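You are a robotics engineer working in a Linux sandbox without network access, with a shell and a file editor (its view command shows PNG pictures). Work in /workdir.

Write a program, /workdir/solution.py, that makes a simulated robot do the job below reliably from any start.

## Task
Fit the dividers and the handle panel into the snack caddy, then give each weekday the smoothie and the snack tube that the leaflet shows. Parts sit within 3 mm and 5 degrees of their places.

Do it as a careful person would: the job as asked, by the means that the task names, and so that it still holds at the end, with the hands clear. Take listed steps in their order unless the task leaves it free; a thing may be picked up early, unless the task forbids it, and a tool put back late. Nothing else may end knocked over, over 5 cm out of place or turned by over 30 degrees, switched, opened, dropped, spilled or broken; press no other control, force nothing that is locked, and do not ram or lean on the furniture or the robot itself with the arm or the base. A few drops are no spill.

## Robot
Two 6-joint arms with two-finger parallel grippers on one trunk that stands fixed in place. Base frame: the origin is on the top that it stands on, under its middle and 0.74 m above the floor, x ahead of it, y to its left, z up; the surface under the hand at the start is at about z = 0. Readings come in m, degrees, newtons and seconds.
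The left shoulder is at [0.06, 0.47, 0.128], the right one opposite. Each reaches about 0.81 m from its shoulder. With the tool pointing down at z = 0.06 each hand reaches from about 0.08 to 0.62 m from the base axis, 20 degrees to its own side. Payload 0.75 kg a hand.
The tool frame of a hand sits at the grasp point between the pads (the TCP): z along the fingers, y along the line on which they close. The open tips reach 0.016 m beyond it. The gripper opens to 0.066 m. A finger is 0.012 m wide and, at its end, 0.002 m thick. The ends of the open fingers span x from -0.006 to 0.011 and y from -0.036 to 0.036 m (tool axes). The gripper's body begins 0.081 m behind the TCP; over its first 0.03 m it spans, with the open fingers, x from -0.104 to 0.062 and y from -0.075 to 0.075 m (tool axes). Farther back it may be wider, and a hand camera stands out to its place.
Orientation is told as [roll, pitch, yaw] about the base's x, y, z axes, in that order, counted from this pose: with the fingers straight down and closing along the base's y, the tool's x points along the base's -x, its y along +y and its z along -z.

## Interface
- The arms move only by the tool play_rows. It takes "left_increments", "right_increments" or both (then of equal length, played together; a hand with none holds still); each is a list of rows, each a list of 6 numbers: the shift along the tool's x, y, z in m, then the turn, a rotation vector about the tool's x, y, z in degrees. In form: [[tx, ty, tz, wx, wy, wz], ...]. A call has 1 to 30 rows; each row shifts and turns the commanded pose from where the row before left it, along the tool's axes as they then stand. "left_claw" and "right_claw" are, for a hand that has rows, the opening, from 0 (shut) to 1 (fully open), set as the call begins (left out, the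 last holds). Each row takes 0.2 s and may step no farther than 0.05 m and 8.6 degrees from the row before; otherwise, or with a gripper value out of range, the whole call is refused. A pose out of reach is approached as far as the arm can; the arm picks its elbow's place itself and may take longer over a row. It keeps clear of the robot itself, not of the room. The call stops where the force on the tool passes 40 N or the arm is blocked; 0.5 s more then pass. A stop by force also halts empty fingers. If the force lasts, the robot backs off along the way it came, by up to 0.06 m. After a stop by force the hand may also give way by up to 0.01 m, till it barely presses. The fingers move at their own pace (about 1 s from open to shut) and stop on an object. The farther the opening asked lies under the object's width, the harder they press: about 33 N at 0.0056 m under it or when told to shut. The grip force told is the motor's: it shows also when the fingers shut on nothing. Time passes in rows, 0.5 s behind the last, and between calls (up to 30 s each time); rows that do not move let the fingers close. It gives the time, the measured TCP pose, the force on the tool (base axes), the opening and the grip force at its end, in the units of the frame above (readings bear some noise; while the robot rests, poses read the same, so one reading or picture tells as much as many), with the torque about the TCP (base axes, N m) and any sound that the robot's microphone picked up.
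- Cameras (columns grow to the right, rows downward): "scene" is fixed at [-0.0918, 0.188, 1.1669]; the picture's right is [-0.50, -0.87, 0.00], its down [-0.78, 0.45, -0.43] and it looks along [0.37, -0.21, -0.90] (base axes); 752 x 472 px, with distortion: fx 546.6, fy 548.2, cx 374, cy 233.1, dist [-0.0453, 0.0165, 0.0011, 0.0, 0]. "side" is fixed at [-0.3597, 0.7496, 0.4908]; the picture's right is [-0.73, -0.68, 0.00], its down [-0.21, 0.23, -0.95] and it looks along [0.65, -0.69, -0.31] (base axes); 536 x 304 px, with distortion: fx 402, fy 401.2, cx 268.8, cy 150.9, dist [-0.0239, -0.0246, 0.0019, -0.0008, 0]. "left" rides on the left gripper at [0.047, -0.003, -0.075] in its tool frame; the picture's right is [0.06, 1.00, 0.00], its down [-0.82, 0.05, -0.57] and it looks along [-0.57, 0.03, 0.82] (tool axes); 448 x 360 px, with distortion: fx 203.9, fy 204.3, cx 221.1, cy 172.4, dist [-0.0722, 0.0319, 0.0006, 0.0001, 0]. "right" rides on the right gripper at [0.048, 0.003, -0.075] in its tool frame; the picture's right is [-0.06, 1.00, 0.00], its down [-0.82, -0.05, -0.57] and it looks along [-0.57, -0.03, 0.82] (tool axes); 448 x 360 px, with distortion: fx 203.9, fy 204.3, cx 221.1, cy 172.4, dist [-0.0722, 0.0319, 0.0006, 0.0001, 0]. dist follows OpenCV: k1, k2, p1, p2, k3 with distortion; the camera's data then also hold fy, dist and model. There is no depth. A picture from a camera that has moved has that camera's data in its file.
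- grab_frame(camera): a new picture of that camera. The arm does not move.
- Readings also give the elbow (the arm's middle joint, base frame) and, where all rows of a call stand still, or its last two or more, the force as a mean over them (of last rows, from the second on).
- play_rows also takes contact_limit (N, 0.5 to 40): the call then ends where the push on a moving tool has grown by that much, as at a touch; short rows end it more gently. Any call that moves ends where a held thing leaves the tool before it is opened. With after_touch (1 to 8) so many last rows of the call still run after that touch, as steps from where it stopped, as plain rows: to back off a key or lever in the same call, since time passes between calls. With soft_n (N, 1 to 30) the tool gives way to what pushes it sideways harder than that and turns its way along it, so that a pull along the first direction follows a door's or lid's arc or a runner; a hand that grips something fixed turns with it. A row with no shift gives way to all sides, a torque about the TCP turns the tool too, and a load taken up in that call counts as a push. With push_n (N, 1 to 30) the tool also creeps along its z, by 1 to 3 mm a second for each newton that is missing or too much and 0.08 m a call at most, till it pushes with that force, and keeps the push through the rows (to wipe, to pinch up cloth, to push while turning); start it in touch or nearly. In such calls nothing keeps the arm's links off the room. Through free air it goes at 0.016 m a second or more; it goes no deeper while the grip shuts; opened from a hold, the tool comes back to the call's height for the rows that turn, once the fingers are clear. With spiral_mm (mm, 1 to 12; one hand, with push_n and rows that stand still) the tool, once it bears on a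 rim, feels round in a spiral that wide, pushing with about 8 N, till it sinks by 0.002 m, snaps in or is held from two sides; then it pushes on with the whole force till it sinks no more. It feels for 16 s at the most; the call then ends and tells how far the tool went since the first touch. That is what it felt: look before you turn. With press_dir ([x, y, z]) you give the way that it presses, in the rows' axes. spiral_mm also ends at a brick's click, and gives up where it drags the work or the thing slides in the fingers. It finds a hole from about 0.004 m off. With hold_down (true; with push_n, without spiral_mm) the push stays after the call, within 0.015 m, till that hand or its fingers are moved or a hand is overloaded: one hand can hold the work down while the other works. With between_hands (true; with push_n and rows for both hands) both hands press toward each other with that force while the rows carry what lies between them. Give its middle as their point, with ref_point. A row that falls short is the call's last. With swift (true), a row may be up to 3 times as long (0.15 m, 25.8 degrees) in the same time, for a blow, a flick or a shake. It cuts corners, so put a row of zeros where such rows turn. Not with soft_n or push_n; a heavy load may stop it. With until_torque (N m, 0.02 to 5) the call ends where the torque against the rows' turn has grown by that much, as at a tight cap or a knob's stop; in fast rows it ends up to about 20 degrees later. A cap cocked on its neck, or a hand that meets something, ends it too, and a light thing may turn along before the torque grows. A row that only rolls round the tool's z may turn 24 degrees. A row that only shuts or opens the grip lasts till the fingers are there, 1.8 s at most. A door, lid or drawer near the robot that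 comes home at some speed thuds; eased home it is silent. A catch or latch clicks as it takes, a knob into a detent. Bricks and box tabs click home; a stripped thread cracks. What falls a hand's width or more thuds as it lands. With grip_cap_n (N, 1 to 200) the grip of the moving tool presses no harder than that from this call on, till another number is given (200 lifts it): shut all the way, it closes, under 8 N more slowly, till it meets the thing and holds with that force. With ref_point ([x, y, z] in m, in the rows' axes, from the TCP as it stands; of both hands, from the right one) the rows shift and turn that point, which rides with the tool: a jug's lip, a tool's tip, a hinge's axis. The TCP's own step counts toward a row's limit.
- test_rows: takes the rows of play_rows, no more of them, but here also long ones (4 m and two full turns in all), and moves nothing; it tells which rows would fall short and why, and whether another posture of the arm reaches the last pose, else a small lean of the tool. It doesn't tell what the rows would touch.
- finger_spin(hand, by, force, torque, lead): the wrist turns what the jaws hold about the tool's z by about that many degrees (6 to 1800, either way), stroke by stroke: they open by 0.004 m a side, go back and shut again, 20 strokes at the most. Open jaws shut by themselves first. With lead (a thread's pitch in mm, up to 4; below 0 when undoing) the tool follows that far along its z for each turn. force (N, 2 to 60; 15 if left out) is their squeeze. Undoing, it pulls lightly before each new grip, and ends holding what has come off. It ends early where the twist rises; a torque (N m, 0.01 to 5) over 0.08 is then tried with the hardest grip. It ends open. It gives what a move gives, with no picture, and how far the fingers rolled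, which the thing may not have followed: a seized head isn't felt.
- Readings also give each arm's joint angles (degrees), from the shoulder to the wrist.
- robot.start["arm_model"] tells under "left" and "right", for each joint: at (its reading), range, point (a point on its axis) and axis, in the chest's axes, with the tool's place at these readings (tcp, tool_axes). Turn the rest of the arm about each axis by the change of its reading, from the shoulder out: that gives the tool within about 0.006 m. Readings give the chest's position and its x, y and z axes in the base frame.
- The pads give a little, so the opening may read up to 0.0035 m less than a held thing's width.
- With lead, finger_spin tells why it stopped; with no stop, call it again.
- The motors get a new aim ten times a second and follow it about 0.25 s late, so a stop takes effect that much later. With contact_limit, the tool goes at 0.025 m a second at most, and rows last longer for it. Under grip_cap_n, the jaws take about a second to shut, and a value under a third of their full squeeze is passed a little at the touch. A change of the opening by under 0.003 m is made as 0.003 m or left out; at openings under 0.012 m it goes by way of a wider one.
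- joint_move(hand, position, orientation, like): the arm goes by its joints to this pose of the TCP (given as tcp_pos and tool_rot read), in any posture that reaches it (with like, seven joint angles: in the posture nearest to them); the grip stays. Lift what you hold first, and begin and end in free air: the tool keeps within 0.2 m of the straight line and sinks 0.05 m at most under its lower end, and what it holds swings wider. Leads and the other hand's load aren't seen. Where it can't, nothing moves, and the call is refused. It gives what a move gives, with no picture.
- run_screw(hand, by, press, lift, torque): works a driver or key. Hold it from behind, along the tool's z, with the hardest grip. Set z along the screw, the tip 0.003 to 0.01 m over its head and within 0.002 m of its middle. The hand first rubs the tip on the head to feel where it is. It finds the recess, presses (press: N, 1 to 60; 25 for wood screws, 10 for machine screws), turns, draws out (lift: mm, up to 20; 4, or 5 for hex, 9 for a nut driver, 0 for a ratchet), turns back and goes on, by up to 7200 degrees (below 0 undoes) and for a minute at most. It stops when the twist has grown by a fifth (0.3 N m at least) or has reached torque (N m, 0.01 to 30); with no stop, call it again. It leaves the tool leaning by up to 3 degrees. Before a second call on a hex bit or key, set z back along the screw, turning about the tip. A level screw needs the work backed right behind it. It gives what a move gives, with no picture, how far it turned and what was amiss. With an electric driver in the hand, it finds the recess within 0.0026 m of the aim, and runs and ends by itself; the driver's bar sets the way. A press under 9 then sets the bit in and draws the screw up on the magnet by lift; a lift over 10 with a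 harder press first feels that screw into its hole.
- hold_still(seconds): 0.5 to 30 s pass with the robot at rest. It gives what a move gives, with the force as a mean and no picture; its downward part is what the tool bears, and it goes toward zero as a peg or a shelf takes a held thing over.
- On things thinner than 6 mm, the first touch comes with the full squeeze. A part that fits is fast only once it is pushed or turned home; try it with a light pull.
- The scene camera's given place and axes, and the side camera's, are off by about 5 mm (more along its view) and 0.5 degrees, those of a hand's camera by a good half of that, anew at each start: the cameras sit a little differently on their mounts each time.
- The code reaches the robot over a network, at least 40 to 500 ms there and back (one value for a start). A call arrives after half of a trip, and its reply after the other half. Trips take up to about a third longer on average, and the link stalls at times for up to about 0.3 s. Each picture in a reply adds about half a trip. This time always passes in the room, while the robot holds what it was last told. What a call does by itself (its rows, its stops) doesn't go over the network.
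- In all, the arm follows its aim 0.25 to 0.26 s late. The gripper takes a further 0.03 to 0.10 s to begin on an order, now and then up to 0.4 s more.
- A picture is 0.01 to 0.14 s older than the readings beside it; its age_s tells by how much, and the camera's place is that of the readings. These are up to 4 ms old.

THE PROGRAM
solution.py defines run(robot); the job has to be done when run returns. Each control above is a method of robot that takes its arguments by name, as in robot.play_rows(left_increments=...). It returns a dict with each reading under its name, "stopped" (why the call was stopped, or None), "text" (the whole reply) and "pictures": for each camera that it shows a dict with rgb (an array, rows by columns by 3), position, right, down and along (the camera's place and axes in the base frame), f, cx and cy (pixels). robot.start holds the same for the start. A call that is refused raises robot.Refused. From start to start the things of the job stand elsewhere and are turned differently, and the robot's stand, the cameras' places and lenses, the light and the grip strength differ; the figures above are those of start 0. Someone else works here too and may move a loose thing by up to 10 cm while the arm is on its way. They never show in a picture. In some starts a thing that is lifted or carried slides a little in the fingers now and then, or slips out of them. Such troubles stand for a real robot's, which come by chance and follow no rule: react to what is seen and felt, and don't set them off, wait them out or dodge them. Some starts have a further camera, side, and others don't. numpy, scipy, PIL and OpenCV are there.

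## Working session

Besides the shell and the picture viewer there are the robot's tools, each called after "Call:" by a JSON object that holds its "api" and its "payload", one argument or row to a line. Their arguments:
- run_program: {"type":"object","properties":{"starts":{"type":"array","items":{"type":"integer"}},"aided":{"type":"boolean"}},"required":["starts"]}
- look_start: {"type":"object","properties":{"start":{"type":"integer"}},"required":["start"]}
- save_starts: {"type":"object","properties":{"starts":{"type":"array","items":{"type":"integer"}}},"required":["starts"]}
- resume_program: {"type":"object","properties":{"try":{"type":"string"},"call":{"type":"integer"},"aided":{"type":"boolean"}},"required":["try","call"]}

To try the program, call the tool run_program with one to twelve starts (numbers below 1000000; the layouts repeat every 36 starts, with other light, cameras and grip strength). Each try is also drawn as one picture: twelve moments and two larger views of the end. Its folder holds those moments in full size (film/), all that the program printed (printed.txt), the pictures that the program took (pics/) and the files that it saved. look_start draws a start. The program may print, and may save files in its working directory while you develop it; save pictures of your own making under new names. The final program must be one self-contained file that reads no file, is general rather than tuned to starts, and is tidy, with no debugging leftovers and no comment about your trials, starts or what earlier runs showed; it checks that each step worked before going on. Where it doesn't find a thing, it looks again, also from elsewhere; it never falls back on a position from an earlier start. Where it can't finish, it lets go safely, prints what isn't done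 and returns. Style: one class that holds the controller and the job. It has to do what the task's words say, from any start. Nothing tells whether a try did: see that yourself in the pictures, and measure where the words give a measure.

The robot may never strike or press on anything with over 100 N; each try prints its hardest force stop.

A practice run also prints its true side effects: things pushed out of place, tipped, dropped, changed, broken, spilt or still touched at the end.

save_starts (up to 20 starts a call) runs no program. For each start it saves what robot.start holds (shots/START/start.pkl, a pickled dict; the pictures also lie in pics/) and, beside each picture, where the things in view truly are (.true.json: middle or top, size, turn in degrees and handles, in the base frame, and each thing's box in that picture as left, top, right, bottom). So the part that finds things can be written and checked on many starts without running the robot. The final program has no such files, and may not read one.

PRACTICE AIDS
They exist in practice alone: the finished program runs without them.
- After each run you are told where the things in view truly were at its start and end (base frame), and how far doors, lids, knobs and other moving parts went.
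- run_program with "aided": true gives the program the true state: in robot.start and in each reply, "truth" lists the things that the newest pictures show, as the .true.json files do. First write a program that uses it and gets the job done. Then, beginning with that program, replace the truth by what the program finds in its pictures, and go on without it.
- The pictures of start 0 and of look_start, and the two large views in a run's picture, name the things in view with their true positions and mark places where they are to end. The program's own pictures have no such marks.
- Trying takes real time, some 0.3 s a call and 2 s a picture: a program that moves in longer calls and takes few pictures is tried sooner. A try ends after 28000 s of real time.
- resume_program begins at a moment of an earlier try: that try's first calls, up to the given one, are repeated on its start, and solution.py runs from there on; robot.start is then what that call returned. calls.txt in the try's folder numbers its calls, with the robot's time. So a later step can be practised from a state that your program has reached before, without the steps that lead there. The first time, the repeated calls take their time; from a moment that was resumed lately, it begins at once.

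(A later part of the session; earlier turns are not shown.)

```bash
cd /workdir && cat src/50_robot.py
```

```text
# ---------------------------------------------------------------- the estimate
# One Kalman filter holds how the joints' readings and the cameras' mounts err, where the fixtures stand, and how
# the one thing in focus lies off its noted pose. "slack" is the part of a joint's error that changes as it moves.

HANDS, OTHER = ("left", "right"), {"left": "right", "right": "left"}
FIXTURES = {"table": slab_shape(*TABLE, 0.0), "leaflet": leaflet_shape(), "rack": rack_shape(), "caddy": caddy_shape(),
            "board": slab_shape(*BOARD, BOARD_TOP)}
FOOTPRINTS = {"leaflet": (SHEET[:2], (0, 0.3)), "rack": RACK, "caddy": ((-LENGTH, LENGTH), (-WIDTH, WIDTH))}
SLACK = np.array([0.12, 0.15, 0.15, 0.45, 0.45, 0.5])
ARM_SPREADS = {"": (0.8, 0.8, 0.8, 1.7, 1.7, 2.7), " slack": SLACK, " mount": (0.002, 0.002, 0.004, 0.25, 0.25, 0.25)}
SPREADS = {hand + part: spread for hand in HANDS for part, spread in ARM_SPREADS.items()}
SPREADS.update({name: (0.05, 0.05, 5) for name in FIXTURES}, table=(0.05, 0.05, 0.3),
               scene=(0.006, 0.006, 0.01, 0.6, 0.6, 0.6), focus=(0.001, 0.001, 0.001, 1, 1, 1))
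SCALE = np.concatenate(list(SPREADS.values()))
SLOT = dict(zip(SPREADS, np.split(np.arange(len(SCALE)), np.cumsum([len(s) for s in SPREADS.values()]))))
LEAD_COV = np.tile(np.diag([0.04, 0.015]), (6, 1, 1))
MODEL_ERROR = np.array([0.0002, 0.0002, 0.0003, 0.12, 0.12, 0.08])
GOOD_SCORE, ITEM_SCORE, SURE_SCORE, EMPTY, GENTLE = 0.45, 0.54, 0.58, 0.0012, 14
SEATED = (0.0005, 0.0005, 0.002, 0.2, 1.5, 0.2)
STRICTNESS = ((1, 0.003), (4, 0.003), (4, -0.002), (4, -0.007), (4, -0.012))


class CaddyJob:
    """Controls both arms and does the job with them."""

    def __init__(self, robot):
        self.robot, self.reading = robot, robot.start
        self.troubles = (RuntimeError, np.linalg.LinAlgError, robot.Refused)
        self.x, self.cov = np.zeros(len(SCALE)), np.diag(SCALE ** 2)
        self.arms = {}
        for hand in HANDS:
            chain = make_chain(robot.start["arm_model"][hand], np.array(robot.start["chest position"]))
            T, camera = self.read_pose(hand), make_camera(robot.start["pictures"][hand])
            self.arms[hand] = Record(chain=chain, q=solve(chain, T), command=T, adrift=True, mount=inv(T) @ camera.T,
                                     lead=np.zeros((6, 2)), lead_cov=LEAD_COV.copy())
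        self.scene = make_camera(robot.start["pictures"]["scene"]).T
        self.parts = [Record(name="divider" if index < 4 else "handle panel", size=DIVIDER if index < 4 else PANEL,
                             shape=divider_shape() if index < 4 else panel_shape(), on="rack", T=place)
                      for index, place in enumerate(RACK_PLACES)]
        self.items, self.found, self.white, self.focus, self.home = [], set(), {}, None, np.zeros(3)

    # ------------------------------------------------------------ where things are

    def read_pose(self, hand):
        turn = Rotation.from_euler("xyz", self.reading[hand + "_tool_rot"], degrees=True)
        return pose(self.reading[hand + "_tcp_pos"], turn.as_matrix() @ DOWN)

    def opening(self, hand):
        return max(self.reading[hand + "_opening"], 0.0)

    def joints(self, hand, x=None):
        x = self.x if x is None else x
        return self.arms[hand].q + x[SLOT[hand]] + x[SLOT[hand + " slack"]]

    def frame(self, name, x=None):
        """The pose of a tool ("left"), a camera ("left camera"), a fixture or the base."""
        x = self.x if x is None else x
        owner, _, camera = name.partition(" ")
        if owner in HANDS:
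            T = forward(self.arms[owner].chain, self.joints(owner, x))
            return T @ self.arms[owner].mount @ twist(x[SLOT[owner + " mount"]]) if camera else T
        if owner == "scene":
            return self.scene @ twist(x[SLOT["scene"]])
        return np.eye(4) if owner == "base" else flat_pose(*x[SLOT[owner]])

    def place(self, thing, x=None):
        """A thing's pose T is noted in the frame that it is on."""
        x = self.x if x is None else x
        T = self.frame(thing.on, x) @ thing.T
        return T @ twist(x[SLOT["focus"]]) if thing is self.focus else T

    def attend(self, thing, spread, on=None, T=None):
        """Makes a thing the one in focus, with that spread; it may go with another frame from now on."""
        if self.focus:
            self.focus.T = self.focus.T @ twist(self.x[SLOT["focus"]])
        self.doubt("focus", spread, np.zeros(6))
        self.focus, on = thing, on or thing.on
        thing.T, thing.on = inv(self.frame(on)) @ self.place(thing) if T is None else T, on

    def lose(self, thing):
        thing.on, thing.stray = None, True

    def held(self, hand):
        return next((thing for thing in self.parts + self.items if thing.on == hand), None)

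    def doubt(self, name, spread, value=None):
        """Widens a part of the estimate; with a value, it starts afresh from that."""
        slot = SLOT[name]
        if value is not None:
            self.x[slot], self.cov[slot], self.cov[:, slot] = value, 0, 0
        self.cov[slot, slot] += np.square(spread)

    def loosen(self, spread):
        """The held thing in focus may have slid and turned by that spread about the middle of the pads.
        A plate that is held by its edges may also have tipped."""
        T, slot = inv(PADS) @ self.focus.T, SLOT["focus"]
        spread = np.add(spread, (0, 0, 0, 2 * abs(T[1, 2]), 0, 0))
        J = jacobian(lambda v: untwist(inv(T) @ twist(v) @ T), np.zeros(6), spread)
        self.cov[np.ix_(slot, slot)] += J @ J.T

    def things(self, *but):
        """The parts and the items whose places are known."""
        return [thing for thing in self.parts + self.items
                if thing.on in (*self.found, *HANDS, "base") and not any(thing is other for other in but)]

    def outside(self, name, xs, ys, points):
        """How far the points lie outside a rectangle that is given in a fixture's axes; below zero, inside."""
        local = apply(inv(self.frame(name)), np.c_[points[:, :2], np.zeros(len(points))])[:, :2]
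        return (abs(local - (np.mean(xs), np.mean(ys))) - (np.ptp(xs) / 2, np.ptp(ys) / 2)).max(1)

    def free_room(self, points, but=None):
        """How far places on the table are from its edge, the robot, the leaflet, the rack and the caddy."""
        rooms = [np.linalg.norm(points[:, :2] - arm.chain.shoulder[:2], axis=1) - FOOT for arm in self.arms.values()]
        rooms += [self.outside(name, *FOOTPRINTS[name], points) for name in FOOTPRINTS if name in self.found - {but}]
        rooms += [np.linalg.norm(points[:, :2], axis=1) - MAST, -self.outside("table", *TABLE, points)]
        return np.min(rooms, axis=0)

    def room_for(self, name, points):
        """Above zero where a fixture may be; the board is under the snacks."""
        if name != "board":
            return self.free_room(points, name)
        middle = np.median([item.T[:2, 3] for item in self.items if item.on == "base"], axis=0)
        return np.minimum(self.free_room(points) - 0.01, 0.27 - np.linalg.norm(points[:, :2] - middle, axis=1))

    def ground(self, points):
        """The height on which an item would rest at each place; nan where there can be none."""
        return np.where(self.free_room(points) > 0.008, BOARD_TOP * (self.outside("board", *BOARD, points) < 0), np.nan)

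    def points_on(self, thing):
        return apply(self.place(thing), edge_points(thing.shape))

    def obstacles(self, *but):
        """All that a gripper must keep off: points on the things and on the robot, and the walls."""
        clouds = [self.points_on(thing) for thing in self.things(*but) if thing.on not in HANDS]
        sheet = [(x, -0.006, z) for x in np.linspace(*SHEET[:2], 29) for z in np.linspace(*SHEET[2:], 21)]
        for name, points in (("caddy", edge_points(caddy_shape())), ("leaflet", apply(SHEET_POSE, sheet))):
            if name in self.found and name not in but:
                clouds.append(apply(self.frame(name), points))
        for z in np.arange(0, 0.45, 0.02):
            clouds.append(ring(MAST if z < 0.03 else 0.03, z))
            foot = ring(FOOT if z < 0.03 else 0.06, z, 24)
            clouds += [foot + arm.chain.shoulder * (1, 1, 0) for arm in self.arms.values()]
        x, y, _ = self.x[SLOT["table"]]
        return Record(points=np.vstack(clouds), far_wall=x + TABLE[0][1] - 0.006, right_wall=y + TABLE[1][0] + 0.006)

    # ------------------------------------------------------------ looking

    def snap(self, name):
        """A new picture, with the robot and what it holds as its cover."""
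        camera = make_camera(self.robot.grab_frame(camera=name)["pictures"][name])
        camera.name, camera.T = name + " camera", self.frame(name + " camera")
        return camera

    def cover(self, camera, *but):
        """What may hide something in a picture, in the camera's axes."""
        shape, back = new_shape(), inv(self.frame(camera.name))
        for hand, arm in self.arms.items():
            if camera.name.startswith(hand):
                fingers = gripper_shape(round(self.opening(hand) * 1000), False, 0.0015)
                add_shape(shape, fingers, back @ self.frame(hand))
            else:
                add_shape(shape, arm_shape(arm.chain, self.joints(hand), self.opening(hand)), back)
        for thing in self.things(*but):
            add_shape(shape, thing.shape, back @ self.place(thing), edges=False)
        for name in self.found & {"caddy", "leaflet"} - set(filter(lambda other: isinstance(other, str), but)):
            add_shape(shape, FIXTURES[name], back @ self.frame(name), edges=False)
        return shape

    def observe(self, camera, shape, where, cover=None, needed=GOOD_SCORE):
        """Fits a shape, which the estimate x puts at where(x), to a picture.
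        A good and credible fit corrects the estimate."""
        def seen(x):
            return inv(self.frame(camera.name, x)) @ where(x)

        expected = seen(self.x)
        H = jacobian(lambda x: untwist(inv(expected) @ seen(x)), self.x, SCALE) / SCALE
        prior = H @ self.cov @ H.T
        wide = 2 * prior + np.diag((2 * MODEL_ERROR) ** 2)
        shrink = np.minimum(1, np.repeat([0.018, 5.0], 3) / np.sqrt(np.diag(wide)))
        root = np.linalg.cholesky(wide * np.outer(shrink, shrink))
        fit = search([make_sight(camera, shape, lambda z: expected @ twist(root @ z), cover)], np.ones(6))
        if fit.score < needed or fit.support < 12:
            return None
        vague = np.linalg.inv(np.linalg.inv(fit.cov) - 0.999 * np.eye(6))
        noise = 3 * root @ vague @ root.T + np.diag(MODEL_ERROR ** 2)
        news = root @ vague @ np.linalg.solve(fit.cov, fit.x)
        if news @ np.linalg.solve(prior + noise, news) > 25:
            return None
        gain = self.cov @ H.T @ np.linalg.inv(prior + noise)
        self.x = self.x + gain @ news
        keep = np.eye(len(SCALE)) - gain @ H
        self.cov = keep @ self.cov @ keep.T + gain @ noise @ gain.T
        camera.T = self.frame(camera.name)
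        return fit

    def assembly(self, name, camera):
        """A fixture's shape with the parts that stand in it, and what may hide them."""
        shape, own = add_shape(new_shape(), FIXTURES[name], np.eye(4)), [part for part in self.parts if part.on == name]
        for part in own:
            add_shape(shape, part.shape, part.T)
        return shape, self.cover(camera, name, *own)

    def look_at(self, name, camera):
        shape, cover = self.assembly(name, camera)
        return self.observe(camera, shape, lambda x: self.frame(name, x), cover)

    def find(self, name, camera):
        """Searches the whole picture for a fixture."""
        shape, cover = self.assembly(name, camera)
        spread, turns = (0.005, 0.005, 2.0), 180 if name in ("caddy", "board") else 360
        if name == "table":
            places, spread = [(0.33, 0.0, 0.0)], (0.05, 0.05, 0.6)
        elif name == "leaflet":
            places, spread = leaflet_places(camera, cover, self.frame("table")[0, 3] + TABLE[0][1]), (0.008, 0.025, 2.0)
        else:
            level = {"rack": BOARD_TOP + DIVIDER.height, "caddy": RIM, "board": BOARD_TOP}[name]
            places = likely_places(camera, shape, level, cover, lambda points: self.room_for(name, points), turns)
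        former = self.x[SLOT[name]]
        fits = [fit_place(camera, shape, (x, y, former[2] + wrap(yaw - former[2], turns)), spread, cover)
                for x, y, yaw in places]
        if name in self.found:
            fits.append(fit_place(camera, shape, former, spread, cover))
            fits[-1].merit *= 1.15
        fit = max(fits, key=lambda fit: fit.merit, default=None)
        if not fit or fit.score < GOOD_SCORE or fit.support < 25:
            return False
        place = fit.place * (1, 1, name != "table")
        self.doubt(name, SPREADS[name], place)
        if name == "caddy" and (name not in self.found or shifted(former, place) > 0.02):
            self.home = self.home + place - former
        self.found.add(name)
        self.arms["right"].chain.wall = self.x[SLOT["table"]][1] + TABLE[1][0]
        if self.look_at(name, camera):
            return True
        # A clear sighting that is not credible shows that the camera's own place is known less well than thought.
        owner = camera.name.split()[0]
        if fit.score > SURE_SCORE:
            self.doubt(owner, SPREADS[owner])
        return bool(self.look_at(name, camera))

    def look_at_focus(self, camera, needed=GOOD_SCORE):
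        thing, shape = self.focus, self.focus.shape
        if thing.size in (SMOOTHIE, TUBE):
            eye = apply(inv(self.place(thing)), camera.T[:3, 3])
            shape, needed = round_shape(thing.size, eye), max(needed, ITEM_SCORE)
        return self.observe(camera, shape, lambda x: self.place(thing, x), self.cover(camera, thing), needed)

    def survey(self, camera):
        """Looks for the loose items in a picture and notes their poses; gives those that it has seen."""
        shares, offers, taken = colour_shares(camera.channels - self.white[camera.name]), [], []
        if any(item.stray for item in self.items):
            self.look_at("caddy", camera)
        for kind in KINDS:
            loose = [item for item in self.items if item.name == kind and item.on in ("base", None)]
            offers += self.offers(camera, shares, loose) if loose else []
        for offer in sorted(offers, key=lambda offer: -offer.worth):
            if offer.worth > 0.75 and not any(clash(offer, other) for other in taken):
                self.attend(offer.item, np.zeros(6), "base", offer.T)
                if apart(offer.T, self.cell_pose(offer.item)) < 0.014:
                    self.attend(offer.item, np.zeros(6), "caddy", pose((*offer.item.cell, FLOOR)))
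                    offer.item.stray = False
                taken.append(offer)
        return [offer.item for offer in taken]

    def offers(self, camera, shares, loose):
< truncated lines 268-269 >
...nts_on(thing) for thing in self.contents() if thing.name == loose[0].name]
        paint = kind_paint(camera, shares, loose[0], self.cover(camera, *loose), twins)
        noted = [stance_of(paint.size, self.place(item)) for item in loose if item.on]
        likely = item_guesses(paint, lambda stances: self.ground(stances) + resting_height(paint.size, stances[:, 4]),
                               True, 2 + 2 * len(loose), noted)
        pairs = list(product(loose, [sighting(paint, *guess, True) for guess in likely]))
        strays = [item for item in loose if item.stray and "scene" not in camera.name]
        pairs += product(strays, self.stray_sightings(paint, loose, noted) if strays else ())
        return [Record(item=item, T=seen.T, ray=seen.ray, worth=seen.worth - self.surprise(item, seen.T))
                for item, seen in pairs]

    def stray_sightings(self, paint, loose, noted):
        """An item that has gone astray may also stand in an empty cell, or lie or lean on something."""
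        tree = KDTree(self.obstacles(*loose).points)

        def height(stances):
            along = np.linspace(-0.3, 0.3, 4)[:, None] * paint.size.height
            cores = stances[:, None, :3] + stance_axes(stances)[:, None] * along
            room = np.minimum(tree.query(cores, distance_upper_bound=0.02)[0], cores[..., 2]).min(1)
            return np.where((room > 0.5 * paint.size.radius) & (stances[:, 2] < 0.14), stances[:, 2], np.nan)

        cells = [self.cell_pose(item) for item in self.items if item.on != "caddy"]
        shares = paint_match(paint, np.array([stance_of(paint.size, T) for T in cells]), 0.4)[1]
        found = [sighting(paint, share, T, True) for share, T in zip(shares, cells) if share > 0.1]
        found += [sighting(paint, *guess, False) for guess in item_guesses(paint, height, False, 4, noted)]
        return [seen for seen in found if seen.outline > 0.62]

    def surprise(self, item, T):
        """What speaks against finding an item in the pose T: that it was elsewhere, or that it was missed there."""
        missed, way = sum(apart(T, other) < 0.03 for other in item.missed), apart(T, item.T)
        return 0.15 * missed + (min(3 * way, 0.22) + 0.4 * (way > 0.16) if item.on else 0.15)

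    def lookouts(self, hand, target, azimuths, elevation, distance):
        """Takes a hand's camera to places from which it sees the target clear of the fingers; gives its pictures."""
        arm, obstacles = self.arms[hand], self.obstacles()
        for azimuth in azimuths:
            view = rot("z", azimuth) @ rot("y", elevation)[:, 0]
            T = tool_pose(np.subtract(target, distance * view), azimuth, 75 - elevation) @ pose(-arm.mount[:3, 3])
            if reach(arm.chain, T) is not None and gripper_gap(T, FULL_OPENING, obstacles) > 0.02:
                self.travel(hand, T, FULL_OPENING)
                yield self.snap(hand)

    def hand_views(self, hand):
        """A hand's pictures of its side of the table."""
        shoulder = self.arms[hand].chain.shoulder
        for azimuth in np.sign(-shoulder[1]) * np.array([35, 70, 0]):
            yield from self.lookouts(hand, shoulder * (1, 1, 0) + 0.38 * rot("z", azimuth)[:, 0], [azimuth], 68, 0.35)

    def caddy_views(self, hand, elevation, side=90):
        """A hand's pictures of the caddy, first from before a long wall (side 90) or a short one (side 0)."""
        x, y, yaw = self.x[SLOT["caddy"]]
        ahead = bearing((x, y) - self.arms[hand].chain.shoulder[:2])
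        azimuths = sorted(ahead + np.arange(-75, 76, 15),
                          key=lambda azimuth: abs(wrap(azimuth - yaw - side, 180)) + 0.5 * abs(azimuth - ahead))
        return self.lookouts(hand, (x, y, 0.03), azimuths[:6], elevation, 0.28)

    def views(self):
        """Pictures of the table from ever more places."""
        for hand in HANDS:
            self.park(hand)
        yield self.snap("scene")
        for hand in ("right", "left"):
            for camera in () if self.held(hand) else self.hand_views(hand):
                yield self.snap("scene")
                yield camera
            self.park(hand)

    def seek(self, name):
        if not any(self.find(name, camera) for camera in self.views()):
            raise RuntimeError(f"the {name} is nowhere to be seen")

    def shows(self, name, camera):
        """Whether enough of a fixture's noted place is in a picture."""
        shape, cover = self.assembly(name, camera)
        sight = make_sight(camera, shape, lambda _: inv(camera.T) @ self.frame(name), cover)
        sample_edges(sight, None)
        return sight.weights.sum() > 50

    def check(self, name, *cameras):
        """Takes a closer look at a fixture, which may have been nudged or moved."""
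        cameras = [camera for camera in cameras if self.shows(name, camera)] or [self.snap("scene")]
        self.doubt(name, (0.001, 0.001, 0.5))
        fits = [self.look_at(name, camera) for camera in cameras]
        if any(fit and fit.score > SURE_SCORE for fit in fits):
            return
        x, cov = self.x.copy(), self.cov.copy()
        if not any(self.find(name, camera) for camera in cameras):
            self.x, self.cov = x, cov
            if any(fits):
                return
        elif shifted(x[SLOT[name]], self.x[SLOT[name]]) < 0.012:
            return
        # Either it has been moved, or the cameras' places are known less well than thought.
        for owner in ("scene", *HANDS):
            self.doubt(owner, np.multiply(SPREADS[owner], 0.5))
        raise RuntimeError(f"the {name} is not where it was")

    # ------------------------------------------------------------ moving

    def take(self, reading):
        """Takes over a new reading; a joint that has moved has a new slack."""
        self.reading = reading
        for hand, arm in self.arms.items():
            told = np.delete(reading[hand + "_joint angles"], 2) * arm.chain.signs
            q = solve(arm.chain, self.read_pose(hand), told)
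            q = told if q is None or abs(q - told).max() > 3 else q
            keep, slot = np.exp(-abs(q - arm.q) / [10, 10, 10, 3, 3, 3]), SLOT[hand + " slack"]
            self.x[slot] *= keep
            self.cov[slot] *= keep[:, None]
            self.cov[:, slot] *= keep
            self.doubt(hand + " slack", SLACK * np.sqrt(1 - keep ** 2))
            arm.lead_cov += np.diag([0.015, 0.002]) * min(1.0, 0.03 + abs(q - arm.q)[:3].max() / 30)
            arm.q = q

    def anchor(self, hand):
        """A move by the joints to where the tool is, after which the commanded pose is known exactly.
        The joints' lead is learnt anew from there."""
        arm, T = self.arms[hand], self.read_pose(hand)
        turn, q = Rotation.from_matrix(T[:3, :3] @ DOWN).as_euler("xyz", degrees=True), solve(arm.chain, T)
        like = np.insert((arm.q if q is None else q) * arm.chain.signs, 2, 0.0)
        with suppress(self.robot.Refused):
            self.take(self.robot.joint_move(hand=hand, position=T[:3, 3].tolist(), orientation=turn.tolist(),
                                            like=like.tolist()))
            arm.command, arm.adrift, arm.lead, arm.lead_cov = T, False, np.zeros((6, 2)), LEAD_COV.copy()

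    def follow(self, hand, way, opening=None, free=True, **options):
        """Plays a way of true joint angles, leading each joint by its sag and friction.
        In free air, the lead is corrected by how the joints have followed."""
        arm = self.arms[hand]
        error, q, sense, rows = self.joints(hand) - arm.q, arm.q, np.zeros(6), []
        for goal in way:
            moves = abs(goal - error - q) > 0.04
            sense, q = np.where(moves, np.sign(goal - error - q), sense), np.where(moves, goal - error, q)
            sag, band = give(arm.chain, q)
            led = forward(arm.chain, q - sag + arm.lead[:, 0] + sense * (band + arm.lead[:, 1]))
            for aim in between(arm.command, led, 0.048, 8.3):
                rows.append(untwist(inv(arm.command) @ aim).tolist())
                arm.command = aim
        rows.append([0.0] * 6)
        if opening is not None:
            options[hand + "_claw"] = float(np.clip(opening / FULL_OPENING, 0, 1))
        for first in range(0, len(rows), 30):
            self.take(self.robot.play_rows(**{hand + "_increments": rows[first:first + 30]}, **options))
            if self.reading["stopped"]:
                arm.command, arm.adrift = self.read_pose(hand), True
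                raise RuntimeError(f"the {hand} arm reports: {self.reading['stopped'].partition(';')[0]}")
        if self.held(hand) and self.opening(hand) < EMPTY:
            raise RuntimeError(f"the {self.held(hand).name} has slipped out")
        miss = q - arm.q
        if free and abs(miss).max() > 2:
            arm.adrift = True
        elif free:
            H = np.c_[np.ones(6), sense]
            spread = np.einsum("jab,jb->ja", arm.lead_cov, H)
            gain = spread * (abs(sense) / ((spread * H).sum(1) + 0.012))[:, None]
            arm.lead += gain * miss[:, None]
            arm.lead_cov -= gain[:, :, None] * spread[:, None, :]

    def move(self, hand, T, step=0.015, **options):
        """Straight to the tool pose T."""
        way = straight_way(self.arms[hand].chain, self.joints(hand), T, step)
        self.follow(hand, way[1:] or way, **options)
        if self.arms[hand].adrift:
            raise RuntimeError(f"the {hand} arm does not get to its goal")

    def settle(self, hand, T, tolerance=0.0009, tries=3):
        """Goes on correcting till the tool is at T; its height matters less."""
        for _ in range(tries):
            now = self.frame(hand)
            shift, turn = (now - T)[:3, 3] * [1, 1, 0.35], untwist(inv(T) @ now)[3:]
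            if max(np.linalg.norm(shift), np.linalg.norm(turn) * 0.0014) < tolerance:
                break
            self.move(hand, T)

    def grip(self, hand, opening, force=200):
        """Moves the fingers alone; gives the opening at which they come to rest."""
        orders = {hand + "_increments": [[0.0] * 6], hand + "_claw": min(opening / FULL_OPENING, 1.0)}
        self.take(self.robot.play_rows(**orders, grip_cap_n=force))
        return self.opening(hand)

    def grasp(self, hand, grip, width, force=200, lift=0.03):
        """Shuts the fingers on the thing in focus, in whose axes the tool has the pose grip, and lifts it a little."""
        thing = self.focus
        if not -0.005 < self.grip(hand, 0, force) - width < 0.002 or self.opening(hand) < EMPTY:
            raise RuntimeError(f"the fingers have missed the {thing.name}")
        thing.taken = Record(width=self.opening(hand), force=force, grip=grip, on=thing.on, T=thing.T)
        thing.stray = False
        askew = untwist(inv(self.frame(hand)) @ self.place(thing) @ grip)
        self.attend(thing, np.zeros(6), hand, twist(askew * (1, 0, 1, 0, 1, 0)) @ inv(grip))
        self.loosen((0.0015, 0.0002, 0.0015, 0.3, 1.5, 0.3))
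        self.move(hand, raised(self.frame(hand), lift), 0.008, free=False)

    def over(self, hand, T, height):
        """The tool pose that puts the held thing that high over the pose T."""
        return raised(T, height) @ inv(self.place(self.held(hand))) @ self.frame(hand)

    def set_down(self, hand, on, T, opening):
        """Lets go of the held thing in the pose T, which is given in the frame on."""
        thing, goal = self.held(hand), self.frame(on) @ T
        if self.focus is not thing:
            self.attend(thing, np.zeros(6))
        self.travel(hand, self.over(hand, goal, 0.03))
        self.loosen((0.002, 0.0001, 0.002, 0.1, 4, 0.1))
        self.look_at_focus(self.snap(hand))
        self.settle(hand, self.over(hand, goal, 0.02), 0.002)
        self.move(hand, self.over(hand, goal, -0.001), 0.004, free=False)
        self.release(hand, on, T, opening)

    def release(self, hand, on, T, opening):
        """Opens the fingers, notes where that leaves the held thing, and gets clear of it:
        up, or back if a finger is under it."""
        self.attend(self.held(hand), np.zeros(6), on, T)
        self.grip(hand, opening, self.focus.taken.force)
        tool = self.frame(hand)
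        self.move(hand, raised(tool, 0.05) if abs(tool[2, 1]) < 0.7 else tool @ pose((0, 0, -0.04)), 0.01, free=False)

    def put_back(self, hand):
        """Takes the held thing back to where it was picked up, with the hand as it was then."""
        taken = self.held(hand).taken
        self.attend(self.held(hand), np.zeros(6), T=inv(taken.grip))
        self.set_down(hand, taken.on, taken.T, taken.width + 0.012)

    def trace(self, hand, poses, **options):
        """Through tool poses that lie close together, in touch with something."""
        way = [self.joints(hand)]
        for T in poses:
            q = solve(self.arms[hand].chain, T, way[-1])
            way.append(way[-1] if q is None else q)
        self.follow(hand, way[1:], free=False, **options)

    def travel(self, hand, T, opening=None):
        """Up, over everything on the table and down to the tool pose T."""
        arm, obstacles = self.arms[hand], self.obstacles()
        height = 0.27 if self.held(hand) else 0.19
        down = self.way_down(hand, T, height - T[2, 3])
        for _ in range(3):
            up = way_aloft(arm.chain, self.joints(hand), height)
            if arm.adrift:
                if len(up) > 1:
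                    self.follow(hand, up, free=False)
                self.anchor(hand)
                up = [self.joints(hand)]
            swing = swung_way(arm.chain, [up[-1], down[0]], height)
            gaps = [gripper_gap(forward(arm.chain, q), FULL_OPENING, obstacles) for q in (up[-1], *swing)]
            if min(gaps) < min(0.012, gaps[0], gaps[-1]):
                middle = solve(arm.chain, self.park_pose(hand))[:5]
                stops = [up[-1], np.r_[middle, up[-1][5]], np.r_[middle, down[0][5]], down[0]]
                swing = swung_way(arm.chain, stops, height)
            self.follow(hand, up[1:] + swing + ([] if arm.adrift else down[1:]), opening, free=not arm.adrift)
            if not arm.adrift:
                return
        raise RuntimeError(f"the {hand} arm does not get to its goal")

    def way_down(self, hand, T, height):
        """The joints by which the tool comes down to the pose T from that much higher."""
        chain = self.arms[hand].chain
        if joint_room(chain, solve(chain, T)) < -3:
            raise RuntimeError(f"a place is out of the {hand} arm's reach")
        return way_aloft(chain, solve(chain, T), T[2, 3] + height)[::-1]

    def park_pose(self, hand):
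        shoulder = self.arms[hand].chain.shoulder
        return tool_pose((shoulder[0] + 0.24, shoulder[1], 0.3), 0, 10)

    def park(self, hand):
        way = untwist(inv(self.park_pose(hand)) @ self.frame(hand))
        if self.arms[hand].adrift or abs(way[:3]).max() > 0.02 or abs(way[3:]).max() > 10:
            self.travel(hand, self.park_pose(hand))
```

```bash
cd /workdir && cat src/70_filling.py src/80_job.py
```

```text
    # ------------------------------------------------------------ planning the items' moves

    def hand_gap(self, hand, T, opening, obstacles):
        return min(gripper_gap(T, opening, obstacles), foot_gap(self.arms[hand].chain, T, opening) - 0.004)

    def stand(self, item, T, least_gap, role):
        """A pose in which an item may rest, as the "start", a "stop" or the "cell" of its way, with the best hold there
        for each hand and lean. With a least gap below zero, the fingers may wedge loose items aside."""
        lying, cell, holds = abs(tilt(T) - 90) < 1, role == "cell", {}
        obstacles = self.obstacles(item)
        firm = self.obstacles(item, "leaflet", *(other for other in self.items if other.on == "base"))
        obstacles.points = obstacles.points[np.linalg.norm(obstacles.points[:, :2] - T[:2, 3], axis=1) < 0.3]
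        grips = [grip for grip in item_grips(item.size, tilt(T), least_gap < 0)
                 if not cell or abs(grip.lean) in TOP_LEANS]
        for grip, (hand, arm) in product(grips, self.arms.items()):
            tool, failures = T @ grip.spin @ grip.T, item.failed.count((role, hand, grip.key))
            q, above = (solve(arm.chain, raised(tool, height)) for height in (0, DEPTH + 0.01 if cell else 0.03))
            if failures > 1 or joint_room(arm.chain, q) < 4 or joint_room(arm.chain, above) < 3:
                continue
            for opening in grip.width + np.array([0.005] if cell else [0.017, 0.009]):
                gap = self.hand_gap(hand, tool, opening, obstacles)
                if gap > 0.005:
                    break
            if gap < least_gap - 0.002 * cell or (gap < 0 and gripper_gap(tool, opening, firm) < 0):
                continue
            if role == "start" and gripper_gap(tool, grip.width, firm) < 0:
                continue
            blind = cell and grip.lean < -15
            worth = (min(gap * 1000, 10) + 200 * (opening - grip.width) + 0.15 * min(joint_room(arm.chain, q), 20)
                     - 0.04 * (180 - tilt(tool)) - 8 * abs(tool[2, 1]) * lying - 0.005 * abs(q[5]) - 0.02 * abs(q[3])
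                     - 400 * abs(grip.offset) - 5 * blind - 6 * failures)
            if (hand, grip.lean) not in holds or worth > holds[hand, grip.lean].worth:
                holds[hand, grip.lean] = Record(hand=hand, grip=grip, opening=opening, worth=worth, gap=gap)
        return Record(T=T, role=role, holds=holds)

    def cell_pose(self, item):
        return self.frame("caddy") @ pose((*item.cell, FLOOR + 0.001))

    def cell_is_free(self, item):
        """Whether no stray item stands in an item's cell or lies over it."""
        cores = np.vstack([(0, 0, 0)] + [apply(inv(self.cell_pose(item)) @ self.place(other), core_points(other.size))
                                         for other in self.things(item) if other.on == "base"])
        return not ((np.linalg.norm(cores[:, :2], axis=1) < 0.038) & (cores[:, 2] > 0.04)).any()

    def spare_poses(self, item):
        """Free and even places where an item can be put down on its way: before the right arm and between the arms."""
        grid = np.array([(x, y, 0) for x in np.arange(0.05, 0.55, 0.01) for y in np.arange(-0.5, 0.5, 0.01)])
        room = np.minimum(self.free_room(grid), abs(self.outside("board", *BOARD, grid)) + 0.008)
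        for other in self.things(item):
            for point in apply(self.place(other), core_points(other.size)):
                room = np.minimum(room, np.linalg.norm(grid[:, :2] - point[:2], axis=1) - 0.025)
        poses, shoulder = [], self.arms["right"].chain.shoulder
        for middle, lying in product((shoulder + (0.27, 0.15, 0), (0.15, 0, 0)), (False, True)):
            free, spots = grid[room > (0.065 if lying else 0.045)], []
            for spot in free[np.argsort(np.linalg.norm(free - middle, axis=1))]:
                if len(spots) < (3 if lying else 5) and all(np.linalg.norm(spot - other) > 0.06 for other in spots):
                    spots.append(spot)
            for spot in spots:
                height = self.ground(spot[None])[0] + resting_height(item.size, lying)
                poses += [item_pose(item.size, np.r_[spot[:2], height, heading, 90 * lying])
                          for heading in (range(0, 360, 45) if lying else (0,))]
        return poses

    def next_move(self, item, most, least_gap):
        """The first of the fewest moves, up to most, that bring an item into its cell.
        A move is the hold to pick it up with, the hold to put it down with, and the goal."""
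        def moves(start, goal):
            return [(hold, goal.holds[key], goal) for key, hold in start.holds.items() if key in goal.holds]

        def merit(move):
            worths = [hold.worth for hold in move[:2]]
            return min(worths) + 0.3 * sum(worths)

        if not self.cell_is_free(item):
            return None
        if item.on in HANDS:
            here = Record(holds={(item.on, item.hold.grip.lean): item.hold})
        else:
            here = self.stand(item, level_pose(item.size, self.place(item)), least_gap, "start")
        goals, spare = [self.stand(item, self.cell_pose(item), least_gap, "cell")], None
        for count in range(1, most + 1):
            found = [move for goal in goals for move in moves(here, goal)]
            if found:
                return max(found, key=merit)
            if count < most and here.holds:
                spare = spare or [self.stand(item, T, 0.003, "stop") for T in self.spare_poses(item)]
                goals = [stand for stand in spare if any(moves(stand, goal) for goal in goals)]
        return None

    def choose_move(self):
        """The item to go on with, and its move; easy ones come first, as they make room for the others."""
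        loose = [item for item in self.items if item.on in HANDS] or [item for item in self.items if item.on == "base"]
        for failures, (most, least_gap) in product(sorted({len(item.failed) for item in loose}), STRICTNESS):
            peers = [item for item in loose if len(item.failed) == failures]
            for item in sorted(peers, key=lambda item: not item.moved):
                move = self.next_move(item, 4 if item.moved else most, least_gap)
                if move:
                    return item, move
        return None, None

    # ------------------------------------------------------------ filling

    def fill(self):
        self.look_around()
        for _ in range(5 * len(self.items)):
            if all(item.on == "caddy" for item in self.items):
                return
            (item, move), holder = self.choose_move(), next(filter(self.held, HANDS), None)
            if item:
                if holder or self.pick_item(item, move[0]):
                    self.put_item(item, *move[1:])
            elif holder:
                self.put_back(holder)
            elif not any(self.survey(camera) and self.choose_move()[0] for camera in self.views()):
                for item in self.items:
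                    item.stray = item.on != "caddy"
                raise RuntimeError("the items that are left are out of sight or out of reach")
        raise RuntimeError("the items do not stay where they are put")

    def look_around(self):
        """Surveys the table; for items that have gone astray also the caddy, and whatever else it takes."""
        self.survey(next(self.views()))
        if any(item.stray for item in self.items):
            for count, camera in enumerate(self.search_views()):
                self.survey(camera)
                if count and all(item.on or not item.stray for item in self.items):
                    break

    def search_views(self):
        for hand in [hand for hand in ("right", "left") if not self.held(hand)]:
            for elevation, side in ((65, 90), (70, 0)):
                yield from islice(self.caddy_views(hand, elevation, side), 1)
            self.park(hand)
        yield from self.views()

    def spot(self, item, camera):
        """Whether a picture shows the item: by its colour, or else by its outline where it was noted."""
        if any(other is item for other in self.survey(camera)):
            return True
        self.attend(item, (0.005, 0.005, 0.004, 0.3, 0.3, 0.01))
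        alone = all(apart(self.place(item), self.place(other)) > 0.03 for other in self.things(item))
        return alone and self.look_at_focus(camera, 0.68)

    def pick_item(self, item, hold):
        """Picks an item up; False if a closer look calls for another plan. A hold counts as failed till it works."""
        hand = hold.hand
        self.park(OTHER[hand])
        before = level_pose(item.size, self.place(item))
        item.failed.append(("start", hand, hold.grip.key))
        self.travel(hand, raised(before @ hold.grip.spin @ hold.grip.T, 0.06), hold.opening)
        camera = self.snap(hand)
        if not self.spot(item, camera):
            self.lose(item)
            item.missed.append(before)
            raise RuntimeError(f"the {item.name} is not where it was")
        item.failed.pop()
        T = level_pose(item.size, self.place(item))
        least_gap = min(hold.gap - 0.003, -0.001 if hold.grip.offset else 0.001)
        better = self.stand(item, T, least_gap, "start").holds.get((hand, hold.grip.lean))
        if item.on == "caddy" or apart(T, before) > 0.025 or not better:
            return False
        tool = T @ hold.grip.spin @ hold.grip.T
        gap = self.hand_gap(hand, tool, hold.opening, self.obstacles(item))
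        item.hold = hold = hold if gap > min(better.gap, 0.006) - 0.001 else better
        item.failed.append(("start", hand, hold.grip.key))
        spread = (0.004, 0.004, 0.004, 3 if tilt(T) > 1 or item.stray else 0.3, 3 if item.stray else 0.3, 0.01)
        self.attend(item, spread, T=T)
        self.look_at_focus(camera)
        if hold is better:
            self.travel(hand, raised(self.place(item) @ hold.grip.spin @ hold.grip.T, 0.04), hold.opening)
        else:
            self.move(hand, raised(self.place(item) @ hold.grip.spin @ hold.grip.T, 0.03))
        camera = self.snap(hand)
        if not self.look_at_focus(camera):
            self.doubt("focus", np.multiply(spread, 1.5))
            if not self.look_at_focus(camera, 0.65):
                raise RuntimeError(f"the {item.name} is not where it was")
        self.attend(item, np.zeros(6), T=level_pose(item.size, self.place(item)) @ hold.grip.spin)
        tool = self.place(item) @ hold.grip.T
        self.settle(hand, raised(tool, 0.024), 0.0015)
        self.move(hand, tool, 0.008)
        self.settle(hand, tool, 0.0012)
        self.grasp(hand, hold.grip.T, hold.grip.width, GENTLE)
        item.moved = True
        item.failed.pop()
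        return True

    def put_item(self, item, hold, goal):
        item.failed.append((goal.role, hold.hand, hold.grip.key))
        if goal.role == "stop":
            self.set_down(hold.hand, "base", goal.T @ hold.grip.spin, hold.opening)
            item.failed = [entry for entry in item.failed if entry[0] == "cell"]
        elif self.insert_item(item, hold.hand, hold.grip.spin):
            self.stand_item(item, hold)
            self.confirm(item, [hold.hand], (0.002, 0.002, 0.003, 2, 2, 0.01), 0.012)
        else:
            self.put_back(hold.hand)

    def over_cell(self, item, spin, height, aside=0.0):
        """The tool pose that puts a held item that high over its cell, and that far aside, away from the handle."""
        return self.over(item.on, self.cell_pose(item) @ pose((0, aside * np.sign(item.cell[1]), 0)) @ spin, height)

    def way_past_handle(self, item, spin):
        """The joints by which a held item comes down to just over the caddy's rim; None if the arm cannot do that."""
        for aside in (0.006, 0.003, 0):
            end = self.over_cell(item, spin, DEPTH + 0.011, aside)
            if reach(self.arms[item.on].chain, end, -2) is not None:
                return self.way_down(item.on, end, PANEL.height - DEPTH)
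        return None

    def insert_item(self, item, hand, spin):
        """Lowers the held item into its cell; False if it is askew in the fingers or does not go in."""
        if self.focus is not item:
            self.attend(item, np.zeros(6))
        way = self.way_past_handle(item, spin)
        if way:
            self.travel(hand, forward(self.arms[hand].chain, way[0]))
            way = self.watch([hand], 4) and self.way_past_handle(item, spin)
        if not way:
            return False
        self.follow(hand, way)
        for _ in range(3):
            for height in (0.007, 0.006):
                self.watch([hand], 1)
                self.settle(hand, self.over_cell(item, spin, DEPTH + height), 0.0012)
            over = self.frame(hand)
            self.move(hand, self.over_cell(item, spin, DEPTH - 0.014), 0.004, free=False)
            if self.watch([hand], 1) and self.place(item)[2, 3] < RIM - 0.007:
                self.move(hand, self.over_cell(item, spin, 0.008), 0.008, free=False)
                return True
            self.move(hand, raised(over, 0.008), free=False)
            self.loosen((0.002, 0.0001, 0.004, 0.1, 4, 0.1))
        return False

    def off_middle(self, item):
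        """How far an item's foot is from the middle of its cell's floor; a little height does not count."""
        x, y, z = (self.place(item) - self.cell_pose(item))[:3, 3]
        return max(np.hypot(x, y), z - 0.002)

    def centre_item(self, item, hand, spin):
        """Brings the held item to just over the middle of its cell's floor, as nearly as the arm's friction allows."""
        for tolerance in np.linspace(0.0008, 0.002, 13):
            if self.off_middle(item) < tolerance:
                self.check("caddy", self.snap(hand))
                if self.off_middle(item) < tolerance:
                    return
            self.move(hand, self.over_cell(item, spin, 0.0015))

    def stand_item(self, item, hold):
        """Lets go of the held item in its cell; if it comes to rest beside the middle, the fingers take it again."""
        hand, middle = hold.hand, pose((*item.cell, FLOOR - 0.001)) @ hold.grip.spin
        for attempt in range(3):
            if attempt:
                self.settle(hand, self.place(item) @ hold.grip.T)
                self.grasp(hand, hold.grip.T, hold.grip.width, GENTLE, 0.006)
            self.centre_item(item, hand, hold.grip.spin)
            self.attend(item, (0.003, 0.003, 0.0002, 0.1, 0.1, 0.01), "caddy", middle)
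            self.grip(hand, hold.opening, GENTLE)
            camera = self.snap(hand)
            self.doubt("caddy", (0.001, 0.001, 0.5))
            if not (self.look_at("caddy", camera) and self.look_at_focus(camera)) or self.off_middle(item) < 0.002:
                break
        self.attend(item, np.zeros(6))
        self.move(hand, raised(self.frame(hand), 0.05), 0.01, free=False)

    # ------------------------------------------------------------ the job

    def get_ready(self):
        """Learns where the fixtures stand, how the cameras sit and how they see colours."""
        self.find("table", self.snap("scene"))
        for name in ("table", "leaflet", "rack", "caddy"):
            self.seek(name)
        for name in ("scene", *HANDS):
            camera = self.snap(name)
            self.white[camera.name] = table_colour(camera, self.cover(camera)) - np.float32(WOOD[0])
            if name in HANDS:
                self.find_fingers(name, camera)

    def find_fingers(self, hand, first_view):
        for camera in chained([first_view], self.hand_views(hand)):
            if self.observe(camera, finger_edges(self.opening(hand)), lambda x: self.frame(hand, x), needed=0.7):
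                return
        raise RuntimeError(f"the {hand} camera does not see its fingers")

    def read_leaflet(self):
        """Reads from the leaflet's picture from above what belongs into each cell, till two views agree."""
        target = apply(self.frame("leaflet"), plan_points(np.zeros(1), np.zeros(1)))[0]
        ahead, readings = bearing(self.frame("leaflet")[:, 1]), []
        for elevation in (58, 68):
            for camera in self.lookouts("right", target, ahead + np.array([15, 0, 30, -15, 45]), elevation, 0.23):
                kinds = self.look_at("leaflet", camera) and self.read_plan(camera)
                if kinds in readings:
                    self.items = [new_item(kind, cell) for kind, cell in zip(kinds, CELLS)]
                    return
                readings += [kinds] if kinds else []
        raise RuntimeError("the leaflet cannot be read")

    def read_plan(self, camera):
        """The kinds that a picture of the leaflet shows for the cells; None unless each day has one of either sort."""
        spots = np.array(CELLS)[:, None] + np.vstack([ring(0.004, 0, 6), ring(0.008, 0, 12)])[:, :2]
        points = apply(self.frame("leaflet"), plan_points(spots[..., 0], spots[..., 1]))
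        colours = pick(camera.channels, project(camera, points))
        shares = colour_shares(colours - self.white[camera.name])[..., :len(KINDS)].mean(1)
        kinds = [list(KINDS)[index] for index in shares.argmax(1)]
        mixed = all(("smoothie" in back) != ("smoothie" in front) for back, front in zip(kinds[:5], kinds[5:]))
        return kinds if mixed and shares.max(1).min() > 0.2 else None

    def find_snacks(self):
        if not any(self.survey(camera) for camera in self.views()):
            raise RuntimeError("no snack is to be seen")
        self.seek("board")
        self.look_around()

    def find_front(self):
        """Turns the caddy's axes so that the grey weekday strip is on their front."""
        for hand in ("right", "left"):
            for camera in self.caddy_views(hand, 45):
                self.doubt("caddy", (0.003, 0.003, 1))
                self.check("caddy", camera)
                side = np.sign(apply(inv(self.frame("caddy")), camera.T[:3, 3])[1])
                greyer = self.strip_contrast(camera, side)
                if greyer is not None and abs(greyer - 0.22) > 0.1:
                    if (greyer > 0.22) == (side > 0):
                        self.x[SLOT["caddy"][2]] += 180
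                    self.home = self.x[SLOT["caddy"]]
                    return
            self.park(hand)
        raise RuntimeError("the caddy's weekday strip is not to be seen")

    def strip_contrast(self, camera, side):
        """How much greyer a long wall is at the strip's height than above and below; None if too little of it shows."""
        points = apply(self.frame("caddy"), [[(x, side * (WIDTH + 0.002), z) for x in np.linspace(-0.115, 0.115, 47)]
                                             for z in (0.01, np.mean(STRIP), 0.048)])
        pixels = project(camera, points)
        covered = hidden(self.cover(camera, "caddy"), np.zeros(3), apply(inv(camera.T), points.reshape(-1, 3)))
        shown = (in_picture(camera, pixels) & ~covered.reshape(3, -1)).all(0)
        below, strip, above = pick(camera.channels, pixels)[:, shown, 1:].sum(2)
        tall = np.linalg.norm(pixels[0] - pixels[2], axis=1)[shown]
        return np.median((below + above) / 2 - strip) if shown.sum() > 15 and np.median(tall) > 8 else None

    def return_caddy(self):
        self.bring_caddy(lambda place, margin: np.linalg.norm(place[:2] - self.home[:2]) < (0.025 if margin else 0.035)
                         and abs(place[2] - self.home[2]) < (12 if margin else 20))

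    def free_hands(self):
        """Feels whether each hand still has its load; an empty one opens."""
        for hand in HANDS:
            thing = self.held(hand)
            if thing and self.grip(hand, 0, thing.taken.force) < 0.4 * thing.taken.width:
                self.lose(thing)
            if not self.held(hand):
                self.grip(hand, max(self.opening(hand) + 0.008, 0.02))

    def recover(self):
        """Takes the hands out of the way and looks again."""
        self.free_hands()
        if all(part.on not in ("base", None) for part in self.parts):
            self.seek("caddy")
        if any(part.on == "rack" for part in self.parts):
            self.seek("rack")

    def persist(self, step, tries):
        for attempt in range(tries):
            try:
                if attempt:
                    self.recover()
                return step()
            except self.troubles as trouble:
                if attempt == tries - 1:
                    raise
                print(f"Looking again, as {trouble}.")

    def run(self):
        steps = ((self.get_ready, 2), (self.read_leaflet, 2), (self.find_snacks, 2), (self.find_front, 3),
                 (self.assemble, 8), (self.return_caddy, 3), (self.fill, 20))
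        try:
            for step, tries in steps:
                self.persist(step, tries)
        except self.troubles as trouble:
            left_out = [thing.name for thing in self.parts + self.items if thing.on != "caddy"]
            print(f"Not done, as {trouble}. Not in the caddy:", ", ".join(left_out + ["all snacks"] * (not self.items)))
        for hand in HANDS:
            with suppress(*self.troubles):
                if self.held(hand):
                    self.put_back(hand)
            with suppress(*self.troubles):
                self.park(hand)


def run(robot):
    CaddyJob(robot).run()
```

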